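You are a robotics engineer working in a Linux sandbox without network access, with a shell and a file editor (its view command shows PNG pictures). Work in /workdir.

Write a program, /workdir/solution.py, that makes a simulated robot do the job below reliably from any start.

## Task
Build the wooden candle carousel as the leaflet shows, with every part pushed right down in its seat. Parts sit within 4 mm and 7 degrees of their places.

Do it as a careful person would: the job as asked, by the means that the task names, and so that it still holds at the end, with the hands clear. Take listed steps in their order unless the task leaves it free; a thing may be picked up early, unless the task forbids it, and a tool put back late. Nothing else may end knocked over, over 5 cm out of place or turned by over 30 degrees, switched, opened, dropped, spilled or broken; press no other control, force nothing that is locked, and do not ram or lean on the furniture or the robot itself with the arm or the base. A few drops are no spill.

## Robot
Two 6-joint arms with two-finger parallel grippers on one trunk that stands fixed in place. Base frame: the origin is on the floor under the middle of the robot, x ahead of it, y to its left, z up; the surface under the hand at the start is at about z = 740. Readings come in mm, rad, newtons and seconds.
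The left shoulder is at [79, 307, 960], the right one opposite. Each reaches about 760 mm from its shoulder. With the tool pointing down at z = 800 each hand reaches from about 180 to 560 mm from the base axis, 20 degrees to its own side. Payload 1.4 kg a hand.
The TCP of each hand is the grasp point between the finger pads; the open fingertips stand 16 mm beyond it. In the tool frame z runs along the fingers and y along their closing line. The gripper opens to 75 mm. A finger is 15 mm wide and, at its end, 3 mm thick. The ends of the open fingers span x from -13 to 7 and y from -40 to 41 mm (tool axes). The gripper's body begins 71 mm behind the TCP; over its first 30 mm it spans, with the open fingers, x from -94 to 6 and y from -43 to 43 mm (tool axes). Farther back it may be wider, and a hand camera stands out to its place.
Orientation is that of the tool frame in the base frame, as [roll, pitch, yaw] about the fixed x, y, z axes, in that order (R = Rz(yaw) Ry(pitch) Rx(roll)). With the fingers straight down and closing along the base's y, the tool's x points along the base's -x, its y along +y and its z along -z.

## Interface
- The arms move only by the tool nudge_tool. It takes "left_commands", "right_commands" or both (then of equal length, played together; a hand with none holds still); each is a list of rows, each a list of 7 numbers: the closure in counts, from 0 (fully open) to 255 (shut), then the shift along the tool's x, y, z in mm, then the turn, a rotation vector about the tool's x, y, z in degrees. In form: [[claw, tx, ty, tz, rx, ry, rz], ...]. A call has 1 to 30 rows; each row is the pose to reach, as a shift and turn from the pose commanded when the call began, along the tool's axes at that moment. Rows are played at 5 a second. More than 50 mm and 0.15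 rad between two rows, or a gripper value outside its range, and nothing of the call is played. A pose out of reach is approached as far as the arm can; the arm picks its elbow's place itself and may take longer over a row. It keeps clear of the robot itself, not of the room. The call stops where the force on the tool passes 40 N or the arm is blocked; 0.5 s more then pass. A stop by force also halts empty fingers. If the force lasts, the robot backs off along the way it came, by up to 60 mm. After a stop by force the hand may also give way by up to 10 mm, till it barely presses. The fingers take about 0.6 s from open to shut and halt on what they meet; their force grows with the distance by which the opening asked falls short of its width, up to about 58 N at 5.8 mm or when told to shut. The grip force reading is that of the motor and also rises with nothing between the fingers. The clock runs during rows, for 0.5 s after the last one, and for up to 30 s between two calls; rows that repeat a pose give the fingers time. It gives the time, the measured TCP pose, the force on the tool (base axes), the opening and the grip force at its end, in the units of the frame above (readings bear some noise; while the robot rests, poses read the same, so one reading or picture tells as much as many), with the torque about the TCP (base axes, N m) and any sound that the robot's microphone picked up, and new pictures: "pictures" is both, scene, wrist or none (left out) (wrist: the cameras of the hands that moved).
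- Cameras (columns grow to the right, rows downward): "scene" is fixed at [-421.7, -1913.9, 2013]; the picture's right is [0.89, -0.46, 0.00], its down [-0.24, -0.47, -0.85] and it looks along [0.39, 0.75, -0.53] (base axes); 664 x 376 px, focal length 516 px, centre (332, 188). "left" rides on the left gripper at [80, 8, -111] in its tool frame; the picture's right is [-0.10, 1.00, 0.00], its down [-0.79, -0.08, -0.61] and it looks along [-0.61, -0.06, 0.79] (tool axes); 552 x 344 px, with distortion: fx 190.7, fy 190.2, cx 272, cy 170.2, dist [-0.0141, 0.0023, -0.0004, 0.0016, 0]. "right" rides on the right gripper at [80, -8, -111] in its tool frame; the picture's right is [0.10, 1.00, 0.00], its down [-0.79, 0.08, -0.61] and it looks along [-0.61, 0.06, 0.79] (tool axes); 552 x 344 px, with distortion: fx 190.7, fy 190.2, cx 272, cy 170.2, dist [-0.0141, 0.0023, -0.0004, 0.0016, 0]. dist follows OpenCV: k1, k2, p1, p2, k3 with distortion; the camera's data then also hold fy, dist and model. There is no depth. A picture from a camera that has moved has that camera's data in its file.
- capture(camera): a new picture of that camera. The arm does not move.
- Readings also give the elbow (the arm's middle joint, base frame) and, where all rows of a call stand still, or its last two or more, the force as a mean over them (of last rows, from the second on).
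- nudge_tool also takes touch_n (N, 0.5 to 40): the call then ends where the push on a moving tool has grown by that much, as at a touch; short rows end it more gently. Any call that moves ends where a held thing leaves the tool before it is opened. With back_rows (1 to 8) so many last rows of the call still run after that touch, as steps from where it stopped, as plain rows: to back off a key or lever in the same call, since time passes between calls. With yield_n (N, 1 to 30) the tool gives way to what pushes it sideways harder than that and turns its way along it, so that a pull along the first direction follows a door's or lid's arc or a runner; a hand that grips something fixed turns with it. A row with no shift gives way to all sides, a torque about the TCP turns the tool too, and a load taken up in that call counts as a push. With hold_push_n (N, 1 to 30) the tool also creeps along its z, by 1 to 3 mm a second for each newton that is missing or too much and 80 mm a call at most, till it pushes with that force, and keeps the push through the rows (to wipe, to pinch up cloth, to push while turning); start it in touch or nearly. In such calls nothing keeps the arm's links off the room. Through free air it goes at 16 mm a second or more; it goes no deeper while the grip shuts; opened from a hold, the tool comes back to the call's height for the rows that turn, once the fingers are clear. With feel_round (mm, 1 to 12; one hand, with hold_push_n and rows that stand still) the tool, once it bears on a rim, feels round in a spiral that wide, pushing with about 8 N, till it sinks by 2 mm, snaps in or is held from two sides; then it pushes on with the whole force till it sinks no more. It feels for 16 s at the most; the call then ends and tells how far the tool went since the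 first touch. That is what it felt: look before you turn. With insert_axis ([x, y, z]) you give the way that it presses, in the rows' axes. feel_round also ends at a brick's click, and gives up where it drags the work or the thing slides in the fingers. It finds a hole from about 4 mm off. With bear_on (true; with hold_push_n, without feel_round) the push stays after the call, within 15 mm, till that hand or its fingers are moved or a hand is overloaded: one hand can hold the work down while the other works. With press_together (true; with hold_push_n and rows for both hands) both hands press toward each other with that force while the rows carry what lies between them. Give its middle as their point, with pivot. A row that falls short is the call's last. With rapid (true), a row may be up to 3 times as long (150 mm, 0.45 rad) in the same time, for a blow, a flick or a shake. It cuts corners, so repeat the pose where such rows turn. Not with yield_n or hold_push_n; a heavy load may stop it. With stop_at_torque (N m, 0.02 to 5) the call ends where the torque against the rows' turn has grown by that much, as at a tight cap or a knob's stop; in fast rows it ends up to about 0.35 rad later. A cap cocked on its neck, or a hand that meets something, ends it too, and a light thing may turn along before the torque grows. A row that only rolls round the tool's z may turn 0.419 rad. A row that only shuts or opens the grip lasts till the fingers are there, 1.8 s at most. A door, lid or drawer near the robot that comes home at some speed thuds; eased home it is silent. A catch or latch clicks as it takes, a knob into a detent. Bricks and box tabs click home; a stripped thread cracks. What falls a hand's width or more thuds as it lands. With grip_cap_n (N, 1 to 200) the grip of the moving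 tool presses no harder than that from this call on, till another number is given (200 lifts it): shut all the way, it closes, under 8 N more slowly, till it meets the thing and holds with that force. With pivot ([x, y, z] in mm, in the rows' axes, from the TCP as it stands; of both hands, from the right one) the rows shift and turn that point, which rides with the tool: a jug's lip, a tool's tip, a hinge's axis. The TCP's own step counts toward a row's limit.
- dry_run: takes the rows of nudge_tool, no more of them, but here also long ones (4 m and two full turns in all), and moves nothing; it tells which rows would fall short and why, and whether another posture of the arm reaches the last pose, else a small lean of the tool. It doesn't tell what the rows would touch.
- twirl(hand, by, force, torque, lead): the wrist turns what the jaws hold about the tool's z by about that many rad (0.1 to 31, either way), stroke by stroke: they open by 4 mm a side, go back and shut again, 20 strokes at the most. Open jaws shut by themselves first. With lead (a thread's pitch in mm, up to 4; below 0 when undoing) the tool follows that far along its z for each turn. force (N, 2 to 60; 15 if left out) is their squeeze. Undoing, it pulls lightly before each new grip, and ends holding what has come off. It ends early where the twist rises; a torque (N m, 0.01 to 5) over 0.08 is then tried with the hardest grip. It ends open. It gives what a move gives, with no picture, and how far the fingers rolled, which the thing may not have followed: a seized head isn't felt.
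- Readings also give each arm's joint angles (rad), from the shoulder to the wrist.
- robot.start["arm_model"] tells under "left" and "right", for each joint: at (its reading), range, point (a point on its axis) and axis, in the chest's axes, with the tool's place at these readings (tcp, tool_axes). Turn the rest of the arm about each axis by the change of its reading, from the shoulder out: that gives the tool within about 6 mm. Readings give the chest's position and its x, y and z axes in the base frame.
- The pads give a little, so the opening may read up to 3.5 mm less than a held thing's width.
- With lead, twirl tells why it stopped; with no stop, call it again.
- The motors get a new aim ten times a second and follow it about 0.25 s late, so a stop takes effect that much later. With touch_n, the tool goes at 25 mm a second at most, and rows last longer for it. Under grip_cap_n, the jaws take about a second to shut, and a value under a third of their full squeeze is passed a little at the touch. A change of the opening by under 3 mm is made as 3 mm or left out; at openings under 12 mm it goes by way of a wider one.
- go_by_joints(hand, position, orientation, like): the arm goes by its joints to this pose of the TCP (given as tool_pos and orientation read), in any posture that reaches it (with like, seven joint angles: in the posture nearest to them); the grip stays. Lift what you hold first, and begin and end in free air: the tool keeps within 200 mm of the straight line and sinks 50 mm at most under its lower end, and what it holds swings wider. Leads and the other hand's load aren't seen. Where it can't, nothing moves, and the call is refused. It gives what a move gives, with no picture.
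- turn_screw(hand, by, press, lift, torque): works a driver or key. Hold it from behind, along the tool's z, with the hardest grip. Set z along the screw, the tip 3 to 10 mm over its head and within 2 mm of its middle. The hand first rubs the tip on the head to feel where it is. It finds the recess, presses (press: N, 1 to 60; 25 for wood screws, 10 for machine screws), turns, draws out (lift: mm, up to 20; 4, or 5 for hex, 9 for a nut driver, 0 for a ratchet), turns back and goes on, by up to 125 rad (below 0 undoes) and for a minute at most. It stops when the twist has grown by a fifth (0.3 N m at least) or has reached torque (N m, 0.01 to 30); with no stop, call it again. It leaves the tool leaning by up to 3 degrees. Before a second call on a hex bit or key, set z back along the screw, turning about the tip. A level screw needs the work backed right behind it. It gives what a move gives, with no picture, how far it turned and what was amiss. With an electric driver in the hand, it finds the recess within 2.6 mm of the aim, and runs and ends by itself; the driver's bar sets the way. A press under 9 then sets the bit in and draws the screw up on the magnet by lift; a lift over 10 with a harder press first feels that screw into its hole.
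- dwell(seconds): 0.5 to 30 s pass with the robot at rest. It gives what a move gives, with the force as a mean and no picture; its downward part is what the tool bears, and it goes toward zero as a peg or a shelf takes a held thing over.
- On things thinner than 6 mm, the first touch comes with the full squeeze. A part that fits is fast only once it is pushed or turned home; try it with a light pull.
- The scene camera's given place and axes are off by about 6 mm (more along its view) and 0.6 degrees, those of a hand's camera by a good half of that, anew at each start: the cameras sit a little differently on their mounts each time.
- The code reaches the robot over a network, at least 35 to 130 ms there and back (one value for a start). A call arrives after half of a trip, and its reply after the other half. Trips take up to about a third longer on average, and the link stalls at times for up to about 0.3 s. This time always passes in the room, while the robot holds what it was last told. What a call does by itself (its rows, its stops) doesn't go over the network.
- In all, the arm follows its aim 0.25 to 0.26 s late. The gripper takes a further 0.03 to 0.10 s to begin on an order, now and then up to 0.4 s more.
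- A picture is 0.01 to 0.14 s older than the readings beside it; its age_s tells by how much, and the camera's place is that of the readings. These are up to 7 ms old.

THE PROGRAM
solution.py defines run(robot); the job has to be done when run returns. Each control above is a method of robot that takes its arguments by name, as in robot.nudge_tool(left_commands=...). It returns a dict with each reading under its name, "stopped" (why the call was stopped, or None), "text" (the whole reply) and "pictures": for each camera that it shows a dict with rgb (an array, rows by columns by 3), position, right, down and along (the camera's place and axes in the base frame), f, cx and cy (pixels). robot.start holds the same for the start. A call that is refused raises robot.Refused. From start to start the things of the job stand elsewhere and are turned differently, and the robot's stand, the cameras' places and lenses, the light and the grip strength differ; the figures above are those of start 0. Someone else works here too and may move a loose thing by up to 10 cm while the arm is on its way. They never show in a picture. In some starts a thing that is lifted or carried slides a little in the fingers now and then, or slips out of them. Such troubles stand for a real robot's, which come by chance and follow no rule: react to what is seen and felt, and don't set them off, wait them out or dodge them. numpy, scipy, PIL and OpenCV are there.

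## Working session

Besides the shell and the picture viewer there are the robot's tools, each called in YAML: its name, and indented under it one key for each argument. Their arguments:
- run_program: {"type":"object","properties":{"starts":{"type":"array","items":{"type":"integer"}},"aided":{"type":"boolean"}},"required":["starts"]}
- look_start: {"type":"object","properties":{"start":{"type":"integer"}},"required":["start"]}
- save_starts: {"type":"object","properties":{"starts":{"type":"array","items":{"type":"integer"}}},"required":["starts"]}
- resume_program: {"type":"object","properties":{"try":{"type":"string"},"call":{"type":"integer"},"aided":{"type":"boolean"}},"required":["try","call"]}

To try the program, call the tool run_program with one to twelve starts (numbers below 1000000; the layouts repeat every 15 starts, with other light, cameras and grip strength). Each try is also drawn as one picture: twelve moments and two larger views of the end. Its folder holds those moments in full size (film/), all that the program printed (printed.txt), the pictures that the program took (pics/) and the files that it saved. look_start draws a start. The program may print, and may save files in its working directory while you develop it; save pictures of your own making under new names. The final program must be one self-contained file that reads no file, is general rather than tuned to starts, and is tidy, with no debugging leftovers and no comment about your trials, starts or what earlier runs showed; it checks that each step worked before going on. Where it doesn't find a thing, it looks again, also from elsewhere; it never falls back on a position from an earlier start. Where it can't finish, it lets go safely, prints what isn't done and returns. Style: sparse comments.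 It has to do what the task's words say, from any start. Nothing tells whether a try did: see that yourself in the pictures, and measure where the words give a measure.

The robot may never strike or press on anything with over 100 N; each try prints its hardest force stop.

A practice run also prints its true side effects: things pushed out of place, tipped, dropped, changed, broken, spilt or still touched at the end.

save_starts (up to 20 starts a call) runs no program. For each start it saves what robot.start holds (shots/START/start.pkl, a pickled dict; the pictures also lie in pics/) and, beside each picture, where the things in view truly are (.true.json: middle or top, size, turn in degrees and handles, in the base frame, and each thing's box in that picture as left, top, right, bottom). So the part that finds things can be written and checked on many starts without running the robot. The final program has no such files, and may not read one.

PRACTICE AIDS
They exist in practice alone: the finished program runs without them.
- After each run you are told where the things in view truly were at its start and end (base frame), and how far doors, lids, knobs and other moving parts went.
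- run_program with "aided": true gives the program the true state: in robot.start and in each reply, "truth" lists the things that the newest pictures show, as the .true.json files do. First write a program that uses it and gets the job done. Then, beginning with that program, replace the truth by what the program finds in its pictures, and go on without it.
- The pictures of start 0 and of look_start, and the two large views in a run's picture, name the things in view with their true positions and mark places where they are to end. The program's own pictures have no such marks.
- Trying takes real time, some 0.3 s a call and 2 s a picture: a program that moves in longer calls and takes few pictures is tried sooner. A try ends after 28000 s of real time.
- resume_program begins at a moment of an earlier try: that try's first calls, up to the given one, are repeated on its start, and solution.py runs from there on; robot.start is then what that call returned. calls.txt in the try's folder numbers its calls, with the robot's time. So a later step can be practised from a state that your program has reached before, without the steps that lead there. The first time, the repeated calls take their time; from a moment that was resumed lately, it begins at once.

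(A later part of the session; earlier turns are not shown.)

```bash
cd /workdir; cat src/35_fit.py src/40_world.py src/45_room.py
```

```text
# ---------------------------------------------------------------- fitting shapes to pictures

PROBES = np.arange(-5, 5.1, 0.5)
PICTURE_SPREAD = np.array([0.15, 0.15, 0.3])  # px: shift and swelling of one thing in one picture


class Outline:
    """The edges of a placed shape that a view shows, with the picture's edges near them."""

    def __init__(self, view, shape, T, others, spacing=2.5):
        eye = apply(inv(T), view.eye)
        rows = shape.outline(eye)
        P = apply(T, rows[:, :3])
        uv = view.project(P)
        along, out = (view.project(P + 0.1 * rows[:, k:k + 3] @ T[:3, :3].T) - uv for k in (3, 6))
        normal = unit(along[:, ::-1] * [1, -1])
        normal *= np.where((normal * out).sum(1) < 0, -1, 1)[:, None]
        k = np.nonzero(view.inside(uv, 5))[0]
        k = k[~shape.hides(eye, rows[k, :3])]
        k = k[np.unique(np.floor(np.c_[uv[k] / spacing, normal[k] * 1.4 + 0.5]) @ [1, 1e3, 1e6, 1e7], return_index=True)[1]]
        k = k[~hides(others, view.eye, P[k], 0.7) & ~hides(view.hand_bodies(), view.eye, P[k], 1.2)]
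        self.view, self.P, self.uv, self.normal = view, P[k], uv[k], normal[k]
        self.colour, self.kind = rows[k, 9].astype(int), rows[k, 10].astype(int)

    def measure(self):
        """Finds, along each normal, where the picture's edges lie and how well they suit."""
        grid = self.uv[:, None] + PROBES[:, None] * self.normal[:, None]
        along = 0.7 * self.normal[:, None, ::-1] * [1, -1]
        image = self.view.rgb.astype(np.float32)
        profile = sum(sample(image, grid + s * along, cv2.INTER_CUBIC) for s in (-1, 0, 1)) / 3
        change = profile[:, 2:] - profile[:, :-2]
        steep = norm(change)
        before, here, after = steep[:, :-2], steep[:, 1:-1], steep[:, 2:]
        self.places = PROBES[2:-2] + 0.25 * (after - before) / np.maximum(2 * here - before - after, 1e-6)
        self.merit = ((here > before) & (here >= after)) * here ** 2 / (here ** 2 + (0.08 * profile[:, 2:-2].mean(2) + 5) ** 2)
        inner = sample(self.view.colours, grid[:, 2:-2] - 1.5 * self.normal[:, None]) / 255
        own = np.take_along_axis(inner, self.colour[:, None, None], 2)[..., 0]
        light = np.pad(profile.mean(2) + 10, ((0, 0), (1, 1)), "edge")
        pale = ramp(light[:, :-6] / light[:, 6:], 1.15, 1.4) * (1 - inner[..., RED]) * (1 - inner[..., GREEN])
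        own = np.maximum(own, 0.75 * pale * np.isin(self.colour, (WOOD, WHITE))[:, None])
        darker = change[:, 1:-1].sum(2) < 0
        kind = self.kind[:, None]
        self.merit *= (0.25 + 0.75 * own) * np.where(kind == 1, darker, np.where(kind == 2, 0.5, 1))

    def nearest(self, shift, scale):
        weight = self.merit * (1 + ((self.places - shift[:, None]) / scale) ** 2) ** -2
        best, each = weight.argmax(1), np.arange(len(weight))
        return self.places[each, best], weight[each, best]


def align(shapes, expected, guesses, views, others, spread, rounds=2):
    """Fits the shapes' places and the cameras to the edges, from the guesses on.

    spread is the covariance of the shapes' twists (6 each) and the cameras' (9 each). Gives the
    places, the normal equations of these unknowns and, for each shape and view, how many edge
    points were looked for and how many found.
    """
    n, places = len(spread), list(guesses)
    change = np.zeros(n)
    for turn_ in range(rounds):
        terms = []
        for (i, shape), (j, view) in itertools.product(enumerate(shapes), enumerate(views)):
            around = others + [body for k, body in enumerate(zip(shapes, places)) if k != i]
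            o = Outline(view, shape, places[i], around)
            if len(o.P) < 6:
                continue
            o.measure()
            g, by_camera = view.slopes(o.P, o.normal)
            J = np.c_[g, np.cross(o.P - places[i][:3, 3], g), by_camera, o.normal, o.kind != 2]
            change[6 * i:6 * i + 6] = offset(places[i], expected[i])
            columns = np.r_[6 * i + np.arange(6), 6 * len(shapes) + 9 * j + np.arange(9)]
            terms.append((i, j, o, J, columns, J[:, :6] @ change[6 * i:6 * i + 6], np.zeros(3)))
        for scale in (3, 2.2, 1.6, 1.2, 1, 0.9)[3 * bool(turn_):]:
            H, g, seen = np.zeros((n, n)), np.zeros(n), np.zeros((len(shapes), len(views), 2))
            for i, j, o, J, columns, made, blur in terms:
                place, weight = o.nearest(J @ np.r_[change[columns], blur] - made, scale)
                seen[i, j] = (o.kind < 2).sum(), weight[o.kind < 2].sum()
                weight = weight / 0.5 ** 2
                Hk, gk = J.T @ (J * weight[:, None]), J.T @ (weight * (place + made))
                loose = np.linalg.inv(Hk[15:, 15:] + np.diag(PICTURE_SPREAD ** -2))
                blur[:] = loose @ (gk[15:] - Hk[15:, :15] @ change[columns])
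                H[np.ix_(columns, columns)] += Hk[:15, :15] - Hk[:15, 15:] @ loose @ Hk[15:, :15]
                g[columns] += gk[:15] - Hk[:15, 15:] @ loose @ gk[15:]
            change = spread @ np.linalg.solve(np.eye(n) + H @ spread, g)
        places = [moved(T, change[6 * i:6 * i + 6]) for i, T in enumerate(expected)]
    return places, H, g, seen


def likeness(outlines, T, trials, blur):
    """How well the pictures suit each of the trial places, for outlines that were drawn at T."""
    total, count = np.zeros(len(trials)), 1e-3
    for o in outlines:
        uv = o.view.project(apply(trials @ inv(T), o.P))
        nx, ny = o.normal.T
        edge = sample(o.view.edge_map(blur), uv)
        edge = np.maximum(edge[..., 0] * (nx * nx - ny * ny) + edge[..., 1] * 2 * nx * ny, 0)
        inner = sample(o.view.colours, uv - 1.3 * o.normal) / 255
        own = np.take_along_axis(inner, o.colour[None, :, None], 2)[..., 0]
        total += ((edge * (0.4 + 0.6 * own) + 0.25 * (own - inner[..., 4])) * (o.kind < 2)).sum(1)
        count += (o.kind < 2).sum()
    return total / count


def intrusion(part, places, solids):
    """How deep the part would lie in the table or in one of the solids."""
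    P = apply(places, coarse(part, 6)).astype(np.float32)
    depths = [-shape.gap(apply(inv(T), P)).min(-1) for shape, T in solids
              if norm(apply(T, shape.middle) - P.mean((0, 1))) < shape.radius + part.radius]
    return np.max(depths + [TABLE - apply(places, part.corners)[..., 2].min(-1)], 0)


def search(bodies, views, others, spread, blurs=(4, 2.5, 2.5, 1.5, 1.5, 0.8), solids=None):
    """Moves the bodies as one to where they suit the pictures best. spread is the covariance of the first one's twist."""
    origin = T = bodies[0][1]
    for blur in blurs:
        placed = [(shape, T @ inv(origin) @ at) for shape, at in bodies]
        outlines = [Outline(view, *body, others + placed[:k] + placed[k + 1:], 3 + 1.5 * np.sqrt(blur * body[0].radius / 30))
                    for view in views for k, body in enumerate(placed)]
        twists = RANDOM.multivariate_normal(np.zeros(6), spread, 300, check_valid="ignore")
        merit = likeness([o for o in outlines if len(o.P)], T, moved(T, twists), blur)
        if solids is not None:
            merit -= 0.02 * np.maximum(intrusion(bodies[0][0], moved(T, twists), solids) - 1.5, 0)
        best = twists[np.argsort(-merit)[:20]]
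        T, spread = moved(T, best[:6].mean(0)), 0.9 * np.cov(best.T) + 0.1 * spread
    return T


def agreement(seen):
    """The share of the edges that were found, for each shape."""
    return seen[..., 1].sum(-1) / (seen[..., 0].sum(-1) + 5)

# ---------------------------------------------------------------- what is where

ON_TABLE = np.array([4, 4, 0.3, 0.002, 0.002, 0.08])
PICTURE_AGE = np.array([0.05] * 3 + [3e-4] * 3 + [1e-4, 0.03, 0.03])


def carried(by):
    """The twist of a point that lies at this offset from the origin of a twisted body."""
    return np.block([[np.eye(3), -skew(by)], [np.zeros((3, 3)), np.eye(3)]])


class Thing:
    """A part and its place in its holder: the table (None), a hand or another thing."""

    def __init__(self, part, local, holder, first):
        self.part, self.local, self.holder, self.columns = part, local, holder, slice(first, first + 6)
        self.seat, self.width, self.least, self.failures, self.retries, self.studied = None, None, 0.22, 0, 0, False

    @property
    def place(self):
        return self.local if self.holder is None else self.holder.place @ self.local

    @property
    def body(self):
        return self.part, self.place

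    @property
    def middle(self):
        return apply(self.place, self.part.middle)

    @property
    def lies(self):
        return abs(self.place[2, 2]) < 0.9

    @property
    def holders(self):
        return self.holder.holders + [self.holder] if isinstance(self.holder, Thing) else []

    def rides_on(self, other):
        return self is other or other in self.holders


class World:
    """A Kalman filter over both arms' errors and the places of all things."""

    def __init__(self, arms, covariance):
        self.arms, self.P, self.things = arms, covariance, []
        self.postures = [arm.q for arm in arms]
        self.clutter, self.span = np.zeros((0, 3)), (-300, 300)

    def add(self, part, place):
        self.things.append(Thing(part, place, None, len(self.P)))
        self.P = np.pad(self.P, (0, 6))
        return self.things[-1]

    def all(self, part):
        return [t for t in self.things if t.part is part]

    def bodies(self, but=()):
        return [t.body for t in self.things if t not in but]

    def loosen(self, thing, spread, about=None):
        """Lets the thing have shifted and turned by so much, along its holder's axes."""
        A = carried(np.zeros(3) if about is None else -thing.local[:3, :3] @ about) * spread
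        self.P[thing.columns, thing.columns] += A @ A.T

    def put(self, thing, local, spread, holder=None):
        thing.local, thing.holder = local, holder
        self.P[thing.columns], self.P[:, thing.columns] = 0, 0
        self.loosen(thing, spread)

    def refresh(self):
        """What was left over of an arm's errors fades as its posture changes."""
        for k, arm in enumerate(self.arms):
            change = norm(arm.q - self.postures[k])
            if change > 0.002:
                kept, rows = 0.92 * np.exp(-(change / 0.4) ** 2), np.arange(REST.start, REST.stop) + k * ERRORS
                arm.error[REST] *= kept
                self.P[rows] *= kept
                self.P[:, rows] *= kept
                self.P[rows, rows] += (1 - kept ** 2) * ERROR_SPREAD[REST] ** 2
                self.postures[k] = arm.q

    def jacobian(self, node):
        J = np.zeros((6, len(self.P)))
        if isinstance(node, Thing):
            outer = np.eye(4) if node.holder is None else node.holder.place
            J = carried(outer[:3, :3] @ node.local[:3, 3]) @ self.jacobian(node.holder)
            J[:, node.columns] += np.kron(np.eye(2), outer[:3, :3])
        elif node is not None:
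            J[:, self.arms.index(node) * ERRORS + np.arange(ERRORS)] = node.error_jacobian(node.q, node.play, False)
        return J

    def relative(self, thing, holder):
        """The thing's place in the holder's frame, and its Jacobian."""
        outer = np.eye(4) if holder is None else holder.place
        J = self.jacobian(thing) - carried(thing.place[:3, 3] - outer[:3, 3]) @ self.jacobian(holder)
        return inv(outer) @ thing.place, np.kron(np.eye(2), outer[:3, :3].T) @ J

    def doubt(self, thing, holder=None, at=np.zeros(3)):
        """Standard deviations of a point of the thing and of its turn, in the holder's frame."""
        self.refresh()
        local, J = self.relative(thing, holder)
        J = carried(local[:3, :3] @ at) @ J
        return np.sqrt(np.maximum(np.diag(J @ self.P @ J.T), 0))

    def hand_over(self, thing, holder):
        self.refresh()
        thing.local, J = self.relative(thing, holder)
        thing.holder = holder
        self.P[thing.columns] = J @ self.P
        self.P[:, thing.columns] = self.P @ J.T

    def update(self, M, H, g, noise=0):
        """Takes in normal equations about M times the state."""
        PM = self.P @ M.T
        gain = np.linalg.solve((np.eye(len(M)) + H @ (M @ PM + noise)).T, PM.T).T
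        step = gain @ g
        self.P -= gain @ H @ PM.T
        self.P = (self.P + self.P.T) / 2
        for k, arm in enumerate(self.arms):
            arm.error += step[k * ERRORS:(k + 1) * ERRORS]
        for thing in self.things:
            thing.local = moved(thing.local, step[thing.columns])

    def pin(self, thing, holder, local, spread):
        """Takes in that the thing lies at this place in the holder's frame."""
        self.refresh()
        now, J = self.relative(thing, holder)
        weights = np.asarray(spread, float) ** -2
        self.update(J, np.diag(weights), weights * offset(local, now))

    def fit(self, things, views, guesses=None):
        """Fits things to views without taking the result in."""
        self.refresh()
        rows, noise = [self.jacobian(t) for t in things], np.zeros((6 * len(things) + 9 * len(views),) * 2)
        for j, view in enumerate(views):
            current = norm(view.q - view.chain.q) < 0.002
            if current:
                view.rest = view.chain.error[REST].copy()
            view.update()
            J, k = view.jacobian(), slice(6 * len(things) + 9 * j, 6 * len(things) + 9 * j + 9)
            noise[k, k] = np.diag(PICTURE_AGE ** 2)
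            if not current:
                noise[k, k] += (J[:, REST] * ERROR_SPREAD[REST] ** 2) @ J[:, REST].T
                J[:, REST] = 0
            first = self.arms.index(view.chain) * ERRORS
            rows.append(np.pad(J, ((0, 0), (first, len(self.P) - first - ERRORS))))
        M, expected = np.concatenate(rows), [t.place for t in things]
        places, H, g, seen = align([t.part for t in things], expected, guesses or expected, views,
                                   self.bodies(things), M @ self.P @ M.T + noise)
        return places, seen, (M, H, g, noise)

# ---------------------------------------------------------------- free room

def ball(centre, radius):
    return Round([(0.6 * radius, -radius), (radius, -0.4 * radius), (radius, 0.4 * radius), (0.6 * radius, radius)]).corners + centre


BODY = Shape([box((-95, 6.5), (-43, 43), (-92, -62)), box((-97, -60), (-25, 25), (-111, -90)),
              Round([(30, -205), (30, -90)], at=(-45, 0)), box((-20, 70), (-12, 12), (-129, -119)), Block(CAMERA.corners[:8])])
BODY_TIPS = np.concatenate([CAMERA.corners[:8], PALM.corners[:8], ring(30, 20) * 30 + [-45, 0, -205]])
FINGERTIPS = np.array([(6.5, 0, 16), (-5, 0, 16), (-13, 0, 2), (-32, 0, -18)])
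CHEST = Shape([box((-60, 160), (-440, 440), (700, 872)), box((-60, 30), (-70, 70), (872, 1400))]
              + [Round([(58, 872), (58, 990), (30, 1025)], at=(60, y)) for y in (-300, 300)])


def links(arm, Q):
    """The arm between its elbow and its hand as rods: two ends and a radius."""
    P, axes, T = arm.frames(Q)
    across = axes[..., 3, :] * 15
    return [(P[..., 2, :], P[..., 3, :], 45), (P[..., 3, :] - across, P[..., 3, :] + across, 42),
            (P[..., 3, :], apply(T, arm.wrist) + axes[..., 4, :] * -65, 38)]


def parked(arm):
    return arm.ik(pose([290, 510 * arm.sign, 1040]) @ aimed(0.7 * arm.sign, 0.3))[0]


@functools.cache
def arm_cloud(arm):
    """Points that lie well around the parked arm."""
    q = parked(arm)
    rods = links(arm, q) + [(*arm.frames(q)[0][1:3], 50)] + [(*apply(arm.fk(q), [[x, 0, -120], [0, 0, 0]]), 45) for x in (-60, 70)]
    return thinned(np.concatenate([ball(p, r + 30) for a, b, r in rods for p in between(a, b, 25)]), 20)


def near_box(P, corners, margin):
    return P[((P > corners.min(0) - margin) & (P < corners.max(0) + margin)).all(1)]


def least_gap(shape, T, P, opening=None):
    """For each place of the shape, the least gap to the points. With opening, of a pair of fingers."""
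    least = np.full(len(T), FAR)
    P = near_box(P, T[:, :3, 3], norm(shape.middle) + shape.radius + FAR + OPEN / 2) if len(T) else P
    for k in range(0, len(T), 16):
        some = T[k:k + 16]
        centres = apply(some, shape.middle * [1, opening is None, 1])
        half = 0 if opening is None else np.broadcast_to(opening, len(T))[k:k + 16, None] / 2
        near = near_box(P, centres, shape.radius + FAR + np.max(half))
        if len(near):
            back = inv(some).astype(np.float32)
            X = near @ back[:, :3, :3].swapaxes(1, 2) + back[:, None, :3, 3]
            if opening is not None:
                X[..., 1] = abs(X[..., 1]) - half
            least[k:k + 16] = shape.gap(X).min(1)
    return least


class Room:
    """What an arm has to keep clear of, as points."""

    def __init__(self, world, arm, but=(), spacing=2.5):
        self.arm, self.span, self.clutter = arm, world.span, cKDTree(world.clutter)
        bodies = [t.body for t in world.things if t not in but and not isinstance(t.holder, Arm)]
        self.points = np.concatenate([apply(T, coarse(shape, spacing)) for shape, T in bodies]
                                     + [world.clutter, arm_cloud(arm.other)]).astype(np.float32)
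        self.tall = cKDTree(thinned(self.points[self.points[:, 2] > TABLE + 15], 12))

    def around(self, centre, radius):
        nearby = copy.copy(self)
        nearby.points = self.points[norm(self.points - centre) < radius]
        return nearby

    @staticmethod
    def fingertips(T, opening):
        """How high the fingers stay over the table."""
        return T[:, 2, 3] + (T[:, 2, :3] @ FINGERTIPS.T).min(-1) - abs(T[:, 2, 1]) * (opening / 2 + 3) - TABLE

    def fingers(self, T, opening, table=True):
        return np.minimum(least_gap(FINGER, T, self.points, opening), self.fingertips(T, opening) if table else FAR)

    def body(self, T):
        tips = apply(T, BODY_TIPS)
        return np.min([least_gap(BODY, T, self.points), tips[..., 2].min(-1) - TABLE, CHEST.distance(tips).min(-1)], 0)

    def links(self, Q):
        rods = links(self.arm, Q)
        P = [(a + t * (b - a), r) for (a, b, r), count in zip(rods, (7, 2, 3)) for t in np.linspace(0, 1, count)]
        P, radius = np.array([p for p, _ in P]), np.array([r for _, r in P])[:, None]
        gaps = np.minimum(self.tall.query(P, distance_upper_bound=45 + FAR)[0], P[..., 2] - TABLE)
        gaps[-3:] = np.minimum(gaps[-3:], CHEST.distance(P[-3:]))
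        return (gaps - radius).min(0)

    def load(self, part, T):
        return np.minimum(least_gap(part, T, self.points), apply(T, part.corners)[..., 2].min(-1) - TABLE)

    def gaps(self, Q, opening, held=None):
        """The least gap of the arm, its hand and what it holds, at each of these motor angles."""
        T = self.arm.hand(Q)
        gaps = [self.fingers(T, opening), self.body(T), self.links(Q)]
        return np.min(gaps + ([self.load(held.part, T @ held.local)] if held else []), 0)

    def way(self, start, goal, opening, held, margin):
        """Corners of a free way between two postures. Near its ends it may be as tight as they are."""
        arm, ends = self.arm, np.array([start, goal])
        tight, spots = self.gaps(ends, opening, held), arm.fk(ends)

        def free(a, b):
            Q = np.linspace(a, b, int(abs(b - a).max() / 0.03) + 2)
            for some in (Q[3::6], Q):
                if len(some):
                    T = arm.fk(some)
                    away = norm(offset(T[:, None], spots) * [1, 1, 1, 100, 100, 100])
                    need = np.minimum((np.minimum(tight - 2, 6) + 0.006 * margin * np.maximum(away - 30, 0)).min(1), margin)
                    if (T[:, 2, 3] > 1200).any() or (self.gaps(some, opening, held) < need).any():
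                        return False
            return True

        if free(start, goal):
            return [start, goal]
        trees = [[start]], [[goal]]
        for k in range(160):
            grown, other = trees[k % 2], trees[1 - k % 2]
            chain = grown[RANDOM.integers(len(grown)) if k > 12 else 0]
            far = arm.fk(chain[-1] + RANDOM.uniform(0, 0.1 + 0.6 * (k > 5)) * (other[0][0] - chain[-1]))
            inward = unit((arm.points[0] - far[:3, 3]) * [1, 1, 0])
            far = moved(far, np.r_[UP * RANDOM.uniform(30, 200) + inward * RANDOM.uniform(0, 120) * (k % 4 > 1), 0, 0, 0]
                        + RANDOM.normal(size=6) * [1, 1, 0, 0.01, 0.01, 0.01] * min(k, 40))
            q, room = arm.ik(far)
            if room < 0.05 or not free(chain[-1], q):
                continue
            grown.append(chain + [q])
            for rest in sorted(other, key=lambda c: norm(c[-1] - q) + norm(np.diff(c, axis=0)).sum())[:3]:
                if free(q, rest[-1]):
                    corners = grown[-1] + rest[::-1]
                    return shortened(corners[::-1] if k % 2 else corners, free)
        return None


def shortened(corners, free):
    k = 1
    while k < len(corners) - 1:
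        if free(corners[k - 1], corners[k + 1]):
            del corners[k]
        else:
            k += 1
    return corners


@functools.cache
def coarse(shape, spacing):
    return thinned(shape.surface, spacing * (1.6 if shape.radius > 95 else 1))
```

```bash
cd /workdir; cat src/50_grasps.py src/55_plan.py src/60_survey.py src/64_move.py
```

```text
# ---------------------------------------------------------------- grasps

BACK = pose([0, 0, -35])
RISE = 32
ALL_ROUND = np.arange(0, 360, 7.5)


def pinches(centres, closings, depths, cost=0.0, tilts=ALL_ROUND):
    """Tool poses with the pads at these depths on the centres, and their costs."""
    y = unit(closings)
    z = unit(np.cross(y, np.where(abs(y[:, 2:]) > 0.9, EX, UP)))
    frames = pose(R=np.stack([np.cross(y, z), y, z], -1))[:, None] @ turn(EY, (90 - np.array(tilts)) * DEG)
    G = np.array([pose(c) @ frames @ pose([(d - 8) / -6, 0, -d]) for d in depths for c in centres]).reshape(-1, 4, 4)
    return G, np.repeat(cost + 0.012 * np.maximum(np.array(depths) - 4, 0) ** 2, len(G) // len(depths))


def about(axis, first, rolls, leans=(0,)):
    """Both senses of the directions that first takes when it leans toward axis and rolls about it."""
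    near = np.concatenate([rotation(np.outer(rolls, axis) * DEG) @ (first * np.cos(a * DEG) + axis * np.sin(a * DEG))
                           for a in leans])
    return np.r_[near, -near]


def rod(heights, depths, cost=0.0, leans=(0,), tilts=ALL_ROUND):
    return pinches(np.outer(heights, UP), about(UP, EY, range(0, 180, 15), leans), depths, cost, tilts)


def bar(xs, z, closings, depths, cost=0.0):
    return pinches([(x, 0, z) for x in xs], closings, depths, cost)


def grasp_families(part):
    """The grasps that are fit for seating the part, and those that will only carry it."""
    square, askew = np.array([EY, -EY]), (-14, 14)
    if part is CROSSBAR:
        return ([bar((-58, -46, -34, -22, 22, 34, 46, 58), 8, square, (8, 10, 12))],
                [bar((-58, -30, 30, 58), 7, about(EX, EY, range(-20, 21, 10), (-12, 0, 12)), (7, 9, 11, 13), 1)])
    if part is VANE:
        return ([bar((13, 17), 7.5, square, (7, 10))],
                [bar((10, 20), 6.35, about(EX, EY, range(0, 180, 15), (-15, 0, 15)), (4, 9, 12), 1),
                 bar([60], 7.35, about(EX, BLADE[:3, 1], [0], (-10, 0, 10)), (12, 14), 3),
                 bar((60, 76), 7.35, about(EX, BLADE[:3, 2], [0]), (4, 10), 2)])
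    if part is HUB:
        return [rod((22, 24), (10, 12))], [rod([33.4], (4, 10), 1, (-25, 0, 25)), rod([7.5], (9, 12), 1)]
    if part is TURNTABLE:
        return [rod((19, 21, 23), (8, 10, 12), tilts=(55.5, 57, 58.5, 60))], [rod((19, 22), (8, 11))]
    if part is TREE:
        return [rod([29.5], (5, 9)), rod([44.5], (5, 9), 0.7)], [rod([28.5], (6, 11), 1.5, askew)]
    if part is BASE:
        return [rod([29], (9, 11))], []
    heights = {SPINDLE: (110, 130, 150), PILLAR: (62, 78, 94), CANDLE: (38, 46, 54)}[part]
    return [rod(heights, (1, 7, 13))], [rod([part.middle[2]], (7, 13), 1.5, askew)]


def opening_for(width):
    return np.minimum(width + 18, OPEN)


def cheapest(cost, count, scatter=1.0):
    k = np.nonzero(np.isfinite(cost))[0]
    return k[np.argsort(cost[k] + scatter * RANDOM.normal(size=len(k)))[:count]]


def penalty(x, least, ample):
    return np.where(x < least, np.inf, 2 * (np.maximum(ample - x, 0) / (ample - least)) ** 2)


def stretch(arm, T, least):
    """What it would cost the arm to reach T, were there nothing but the table."""
    cost = np.full(T.shape[:-2], np.inf)
    k = (norm(T[..., :2, 3] - arm.points[0, :2]) < 790) & (T[..., 2, 2] < 0.3)
    k[k] = (T[k][:, 2, :3] @ BODY_TIPS.T).min(-1) + T[k][:, 2, 3] > TABLE + 5
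    k[k] = arm.ik(T[k])[1] > least - 0.15
    q, slack = arm.solve(T[k])
    cost[k] = penalty(slack, least, 0.3) + 0.5 * (q[:, 4] - np.pi / 2) ** 2 + 0.15 * q[:, 5] ** 2
    return cost


def tightness(room, T, opening, grace):
    q, slack = room.arm.solve(T)
    cost = penalty(room.fingers(T, opening, False), 1 - grace, 6) + penalty(np.minimum(room.body(T), room.links(q)), 5 - grace, 20)
    return np.where(slack < 0.025 - 0.005 * grace, np.inf, cost)


def crowding(room, T, opening, lift, grace=0.0):
    """What it costs to be at T between the things in the room, to back off from there and to rise by lift."""
    cost = np.where(room.fingertips(T, opening) < 1 - grace, np.inf, 0)
    for poses in (T, T @ BACK, shifted(T, UP * lift)):
        k = np.isfinite(cost)
        cost[k] = np.maximum(cost[k], tightness(room, poses[k], opening[k], grace))
    return cost


def arrival(room, step, goals, grasps, width, grace=0.0):
    """What it costs to bring a part to the goals: to seat it if a step is given, else to set it down."""
    T = goals @ grasps
    cost = crowding(room, T, opening_for(width), step.lift if step else 30, grace)
    k = np.isfinite(cost)
    if step and step.part in PEGS and k.any():
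        lean = np.c_[np.zeros((k.sum(), 3)), np.cross(UP, unit(T[k, :3, 1] * [1, 1, 0])) * PEGS[step.part][0]]
        leaning = [moved(shifted(goals[k], UP * step.depth), s * lean) @ inv(goals[k]) @ T[k] for s in (1, -1)]
        cost[k] = np.maximum(cost[k], np.minimum(*(tightness(room, L, width[k], grace) for L in leaning)))
    return cost


@functools.cache
class Grasps:
    """All grasps of a part, as tool poses in its frame."""

    def __init__(self, part):
        exact, rough = grasp_families(part)
        self.part = part
        self.poses, self.cost = (np.concatenate(c) for c in zip(*exact, *rough))
        self.exact = np.arange(len(self.cost)) < sum(len(cost) for _, cost in exact)
        self.width = np.full(len(self.cost), np.nan)

    def squeeze(self, k):
        """Centres the jaws on the part, measures their width and rules out grasps that bear badly."""
        points = np.r_[self.part.surface, self.part.edges[:, :3]].astype(np.float32)
        k = k[np.isnan(self.width[k])]
        for some in np.array_split(np.sort(k), len(k) // 64 + 1) if len(k) else ():
            G = self.poses[some]
            x, y, z = np.moveaxis(apply(inv(G), near_box(points, G[:, :3, 3], 60)), -1, 0)
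            outside = np.max([x - 6.5, z - 16, 0.8 * (np.minimum(-5 + 0.57 * (z - 16), -13 + 0.95 * (z - 2)) - x)], 0)
            firm, touched = (np.stack([np.where(on_pad, s * y, -99).max(1) for s in (1, -1)], -1)
                             for on_pad in ((outside < -2) & (z > -18), outside < 1.2))
            G, width = G @ pose(np.outer(firm @ [0.5, -0.5], EY)), firm.sum(1)
            good = ((touched - firm).max(1) < 1.8) & (width > 2) & (width < OPEN - 10)
            good &= least_gap(BODY, G, coarse(self.part, 5)) > 6
            for depth in (0, -12, -24):
                good[good] = least_gap(FINGER, G[good] @ pose([0, 0, depth]), coarse(self.part, 2.5),
                                       opening_for(width[good])) > 2.5
            self.poses[some], self.width[some], self.cost[some] = G, width, np.where(good, self.cost[some], np.inf)

    def at(self, room, place, exact, lift):
        """The grasps with which the arm can take the part from this place, and their costs."""
        T = place @ self.poses
        cost = np.where((self.exact | (not exact)) & (room.fingertips(T, 20) > 0), self.cost, np.inf)
        cost[np.isfinite(cost)] += stretch(room.arm, T[np.isfinite(cost)], 0.03)
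        k = cheapest(cost, 1500, 1.5)
        self.squeeze(k)
        k = k[np.isfinite(self.cost[k])][:700]
        cost = cost[k] + crowding(room.around(place[:3, 3], 380), place @ self.poses[k], opening_for(self.width[k]), lift)
        return k[np.isfinite(cost)], cost[np.isfinite(cost)]

    def pairs(self, room, k, cost, goals, goal_cost, step):
        """The costs of bringing the part to each goal with each of these grasps."""
        rough = cost[:, None] + goal_cost + stretch(room.arm, goals @ self.poses[k, None], 0.1 if step else 0.04)
        total, tried = np.full(rough.shape, np.inf), cheapest(rough.ravel(), 4000, 1.2)
        for some in np.split(tried, range(800, len(tried), 800)):
            i, j = np.divmod(some[np.argsort(some % len(goals))], len(goals))
            total[i, j] = rough[i, j] + arrival(room, step, goals[j], self.poses[k[i]], self.width[k[i]])
            if np.isfinite(total).sum() > 60:
                break
        return total

# ---------------------------------------------------------------- plans

def put_downs(thing):
    """Ways to set a thing on the table: as it is let go, as it comes to lie, and a cost."""
    part = thing.part
    if part is VANE:
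        ways = [(resting(part, ON_BLADE + t * (ON_SIDE - ON_BLADE), 8 * t), resting(part, ON_BLADE), 2 * t) for t in (0, 0.35, 0.6)]
    else:
        ups = [(UP, 0)] * (part not in (PILLAR, SPINDLE)) + [(LYING.get(part), 1)] * (part in LYING)
        ways = [(resting(part, up), resting(part, up), cost) for up, cost in ups]
    return 3 * ways + [(resting(part, thing.place[2, :3], above), ways[0][1], 9 + above / 4) for above in (2, 10)]


class Plan:
    """One arm takes a thing with one grasp to one of some goals."""

    def __init__(self, arm=None, grasps=None, k=None, goal=None, index=None, cost=np.inf):
        self.arm, self.goal, self.index, self.cost = arm, goal, index, cost
        if arm:
            self.k, self.grasp, self.width = k, grasps.poses[k], grasps.width[k]


def carry_plan(rooms, thing, goals, goal_cost, step=None):
    """The best way to bring the thing to one of the goals in one go."""
    grasps, best = Grasps(thing.part), Plan()
    for room in rooms:
        if not (norm(goals[:, :2, 3] - room.arm.points[0, :2]) < 760).any():
            continue
        k, cost = grasps.at(room, thing.place, bool(step), RISE)
        cost = cost + (seating_cost(thing.part, grasps.poses[k]) if step else 0)
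        some = cheapest(cost, max(40000 // len(goals), 60), 1.5)
        total = grasps.pairs(room, k[some], cost[some], goals, goal_cost, step)
        if total.size and total.min() < best.cost:
            i, j = np.unravel_index(total.argmin(), total.shape)
            best = Plan(room.arm, grasps, k[some[i]], goals[j], j, total.min())
    return best


def seating_cost(part, G):
    """The hand's camera should see the end that goes in, and the grip should be near it."""
    tip = apply(inv(G), TIPS.get(part, np.zeros(3)))
    sight = np.arctan2(80 - tip[:, 0], 111 + tip[:, 2]) / DEG
    tilt = np.arctan2(-G[:, 2, 0], -G[:, 2, 2]) / DEG
    return 3 * ramp(-sight, -6, 2) + 0.012 * norm(tip) + ramp(abs(tilt - 42), 12, 45) * 2


def seating_grasps(room, part, goals, goal_cost):
    """Some of the best grasps with which the arm could seat the part, and their costs."""
    grasps = Grasps(part)
    cost = np.where(grasps.exact, grasps.cost + seating_cost(part, grasps.poses), np.inf)
    k = cheapest(cost, 700, 2)
    grasps.squeeze(k)
    k = k[np.isfinite(grasps.cost[k])][:max(40000 // len(goals), 60)]
    cost = grasps.pairs(room, k, cost[k], goals, goal_cost, STEP_OF[part]).min(1)
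    best = cheapest(cost, 50)
    return k[best], cost[best]


def floor_plan(room):
    """Points over which nothing should be put."""
    return thinned(room.points[room.points[:, 2] < TABLE + 130] * [1, 1, 0], 5) + UP * (TABLE + 8)


def free_spots(room, thing, count):
    """Random places on the table where the thing would lie clear of all others: as let go, as lying, cost."""
    part, ways = thing.part, put_downs(thing)
    way = RANDOM.integers(len(ways), size=count)
    spot = pose(np.c_[RANDOM.uniform(250, 620, count), np.sort(RANDOM.uniform(*room.span, count)), np.zeros(count)])
    spot = spot @ turn(UP, RANDOM.uniform(0, 2 * np.pi, count))
    let_go, lying, cost = (np.array(c)[way] for c in zip(*ways))
    roll = turn(UP, RANDOM.uniform(0, 2 * np.pi, count) * (not part.turns))
    let_go, lying = spot @ let_go @ roll, spot @ lying @ roll
    cost = cost + penalty(least_gap(part, lying, floor_plan(room)), 12, FAR)
    cost += penalty(room.clutter.query(apply(lying, part.middle))[0] - part.radius, 25, 60)
    k = np.isfinite(cost)
    return let_go[k], lying[k], cost[k]


def fetch_plan(rooms, seating_rooms, thing, goals, goal_cost):
    """The best way to set the thing down where a grasp that can seat it will be at hand."""
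    part, grasps = thing.part, Grasps(thing.part)
    let_go, lying, cost = free_spots(rooms[0], thing, 3500)
    onward = np.full(len(cost), 25.0)
    for room, seating_room in zip(rooms, seating_rooms):
        k, seating = seating_grasps(seating_room, part, goals, goal_cost)
        if len(k):
            T = lying[:, None] @ grasps.poses[k]
            total = seating + stretch(room.arm, T, 0.1)
            tried = np.argsort(total, 1)[:, :3]
            good = cheapest(np.take_along_axis(total, tried, 1)[:, -1], 400)
            for j in tried.T:
                good = np.sort(good)
                more = crowding(room, T[good, j[good]], opening_for(grasps.width[k[j[good]]]), RISE)
                onward[good] = np.minimum(onward[good], total[good, j[good]] + more)
            onward = np.minimum(onward, 12 + abs(norm(lying[:, :2, 3] - room.arm.points[0, :2]) - 340) / 25)
    cost = cost + onward + norm(lying[:, :3, 3] - thing.middle) / 400
    best = np.union1d(cheapest(cost, 250), cheapest(cost, 200, 10))
    plan = carry_plan(rooms, thing, let_go[best], cost[best])
    plan.lying = lying[best[plan.index]] if plan.arm else None
    return plan

# ---------------------------------------------------------------- survey

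# From the shoulder, outward positive: azimuth, radius, height, tilt, lean, roll.
SURVEY = [(48, 480, 1015, 32, 0, 95), (22, 530, 1010, 41, 12, 105), (-6, 520, 1030, 39, -12, 100), (-34, 540, 1015, 42, 5, 90),
          (-55, 380, 1020, 18, 0, 20), (-30, 290, 1015, 4, -14, -45), (-8, 400, 1070, 28, 10, 0), (12, 240, 1010, -2, 0, 25),
          (45, 320, 1030, 12, 16, -20), (30, 500, 1020, 36, -8, -90), (0, 540, 1010, 41, 10, -105), (-28, 500, 1040, 38, -10, -100),
          (-48, 520, 1015, 38, 0, -80)]


def survey_poses(arm):
    poses = []
    for azimuth, radius, height, tilt, lean, roll in SURVEY:
        azimuth, lean, roll = np.array([azimuth, lean, roll]) * arm.sign * DEG
        spot = [*arm.points[0, :2] + radius * np.array([np.cos(azimuth), np.sin(azimuth)]), height]
        poses.append(pose(spot) @ aimed(azimuth, tilt * DEG) @ turn(EX, lean) @ turn(UP, roll))
    return np.array(poses)


def survey(arms):
    """Pictures of the table from well above all things, one arm at a time."""
    views = [arm.view() for arm in arms]
    for arm in arms:
        arm.move(arm.path([arm.q, parked(arm)], 40))
    for arm in arms:
        for q in arm.solve(survey_poses(arm))[0]:
            arm.move(arm.path([arm.q, q], 40))
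            views.append(arm.view())
        arm.move(arm.path([arm.q, parked(arm)], 40))
    return views


# ---------------------------------------------------------------- moving about

VANTAGES = (55, 45), (20, 65), (80, 15), (0, 45), (45, 0), (15, 15), (0, 0)


class Trouble(Exception):
    """Something isn't as planned, and the step has to be planned anew."""


class Mover:
    """Moves one arm at a time between the things, while the other one is parked."""

    def __init__(self, arms, world):
        self.arms, self.world = arms, world

    def held(self, arm):
        return next((t for t in self.world.things if t.holder is arm), None)

    def has_lost(self, arm):
        thing = self.held(arm)
        return thing is not None and arm.opening < max(0.5 * thing.width - 1, 1)

    def rooms(self, but=()):
        return [Room(self.world, arm, but) for arm in self.arms]

    def go(self, arm, q):
        room, held = Room(self.world, arm, spacing=5), self.held(arm)
        if room.gaps(q[None], arm.opening, held)[0] < -2:
            raise Trouble("something is in the way")
        way = room.way(arm.q, q, arm.opening, held, 24) or room.way(arm.q, q, arm.opening, held, 10)
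        if way is None:
            raise Trouble("no free way")
        arm.move(arm.path(way, 32))

    def park(self, arm):
        if norm(arm.q - parked(arm)) > 0.12:
            self.go(arm, parked(arm))

    def travel(self, arm, T):
        q, slack = arm.solve(T, 2)
        if slack < 0.01:
            raise Trouble("out of reach")
        self.park(arm.other)
        self.go(arm, q)

    def vantage(self, arm, T, opening):
        """A free pose behind and above T."""
        poses = np.array([[shifted(T @ pose([0, 0, -back * t]), UP * up * t) for t in (1, 0.6, 0.3)] for back, up in VANTAGES])
        Q, slack = arm.solve(poses)
        room, held = Room(self.world, arm, spacing=5), self.held(arm)
        gaps = np.minimum(room.gaps(Q[:, 0], arm.opening, held), 8 + room.gaps(Q.reshape(-1, 6), opening, held).reshape(-1, 3).min(1))
        return poses[np.argmax(np.minimum(gaps, 15) - 99 * (slack[:, 0] < 0.05)), 0]

    def viewpoint(self, arm, point, bearing, floor):
        """A free pose, no lower than floor, from which the hand's camera sees the point past the fingers."""
        n = 8000
        heading = np.arctan2(*(point - arm.points[0])[1::-1]) + bearing + RANDOM.normal(0, 0.3, n)
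        slope, distance = RANDOM.uniform(0.5, 1.4, n), RANDOM.uniform(170, 480, n)
        T = (aimed(heading + RANDOM.normal(0, 0.35, n), RANDOM.uniform(-0.4, 1.1, n))
             @ turn(EX, RANDOM.normal(0, 0.3, n)) @ turn(UP, RANDOM.normal(0, 0.4, n)))
        ray = np.c_[np.cos(heading) * np.cos(slope), np.sin(heading) * np.cos(slope), -np.sin(slope)]
        T[:, :3, 3] = point - ray * distance[:, None] - T[:, :3, :3] @ arm.mount()[:3, 3]
        x, y, z = apply(inv(T @ arm.mount()), point).T
        Q, slack = arm.solve(T)
        good = (abs(x) < 0.7 * z) & (abs(y + 0.38 * z) < 0.14 * z) & (slack > 0.12) & (T[:, 2, 3] > floor) & (T[:, 2, 3] < 1150)
        k = cheapest(np.where(good, distance / 100 + 2 * abs(slope - 1), np.inf), 40, 0.1)
        k = k[Room(self.world, arm, spacing=5).gaps(Q[k], arm.opening, self.held(arm)) > 20] if len(k) else k
        return T[k[0]] if len(k) else None

    def get_clear(self, arm):
        """Moves the hand a little, the way that leaves it most room."""
        room, held = Room(self.world, arm, spacing=5), self.held(arm)
        if room.gaps(arm.q[None], arm.opening, held)[0] < 12:
            back = -arm.place[:3, 2]
            ways = [arm.solve(shifted(arm.place, np.outer([4, 10, 20, 35], d))) for d in (UP, unit(UP + back), back)]
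            merit = [room.gaps(Q, arm.opening, held).clip(max=12).sum() - 99 * (slack.min() < 0.01) for Q, slack in ways]
            if max(merit) > -99:
                arm.move(list(ways[np.argmax(merit)][0]))
```

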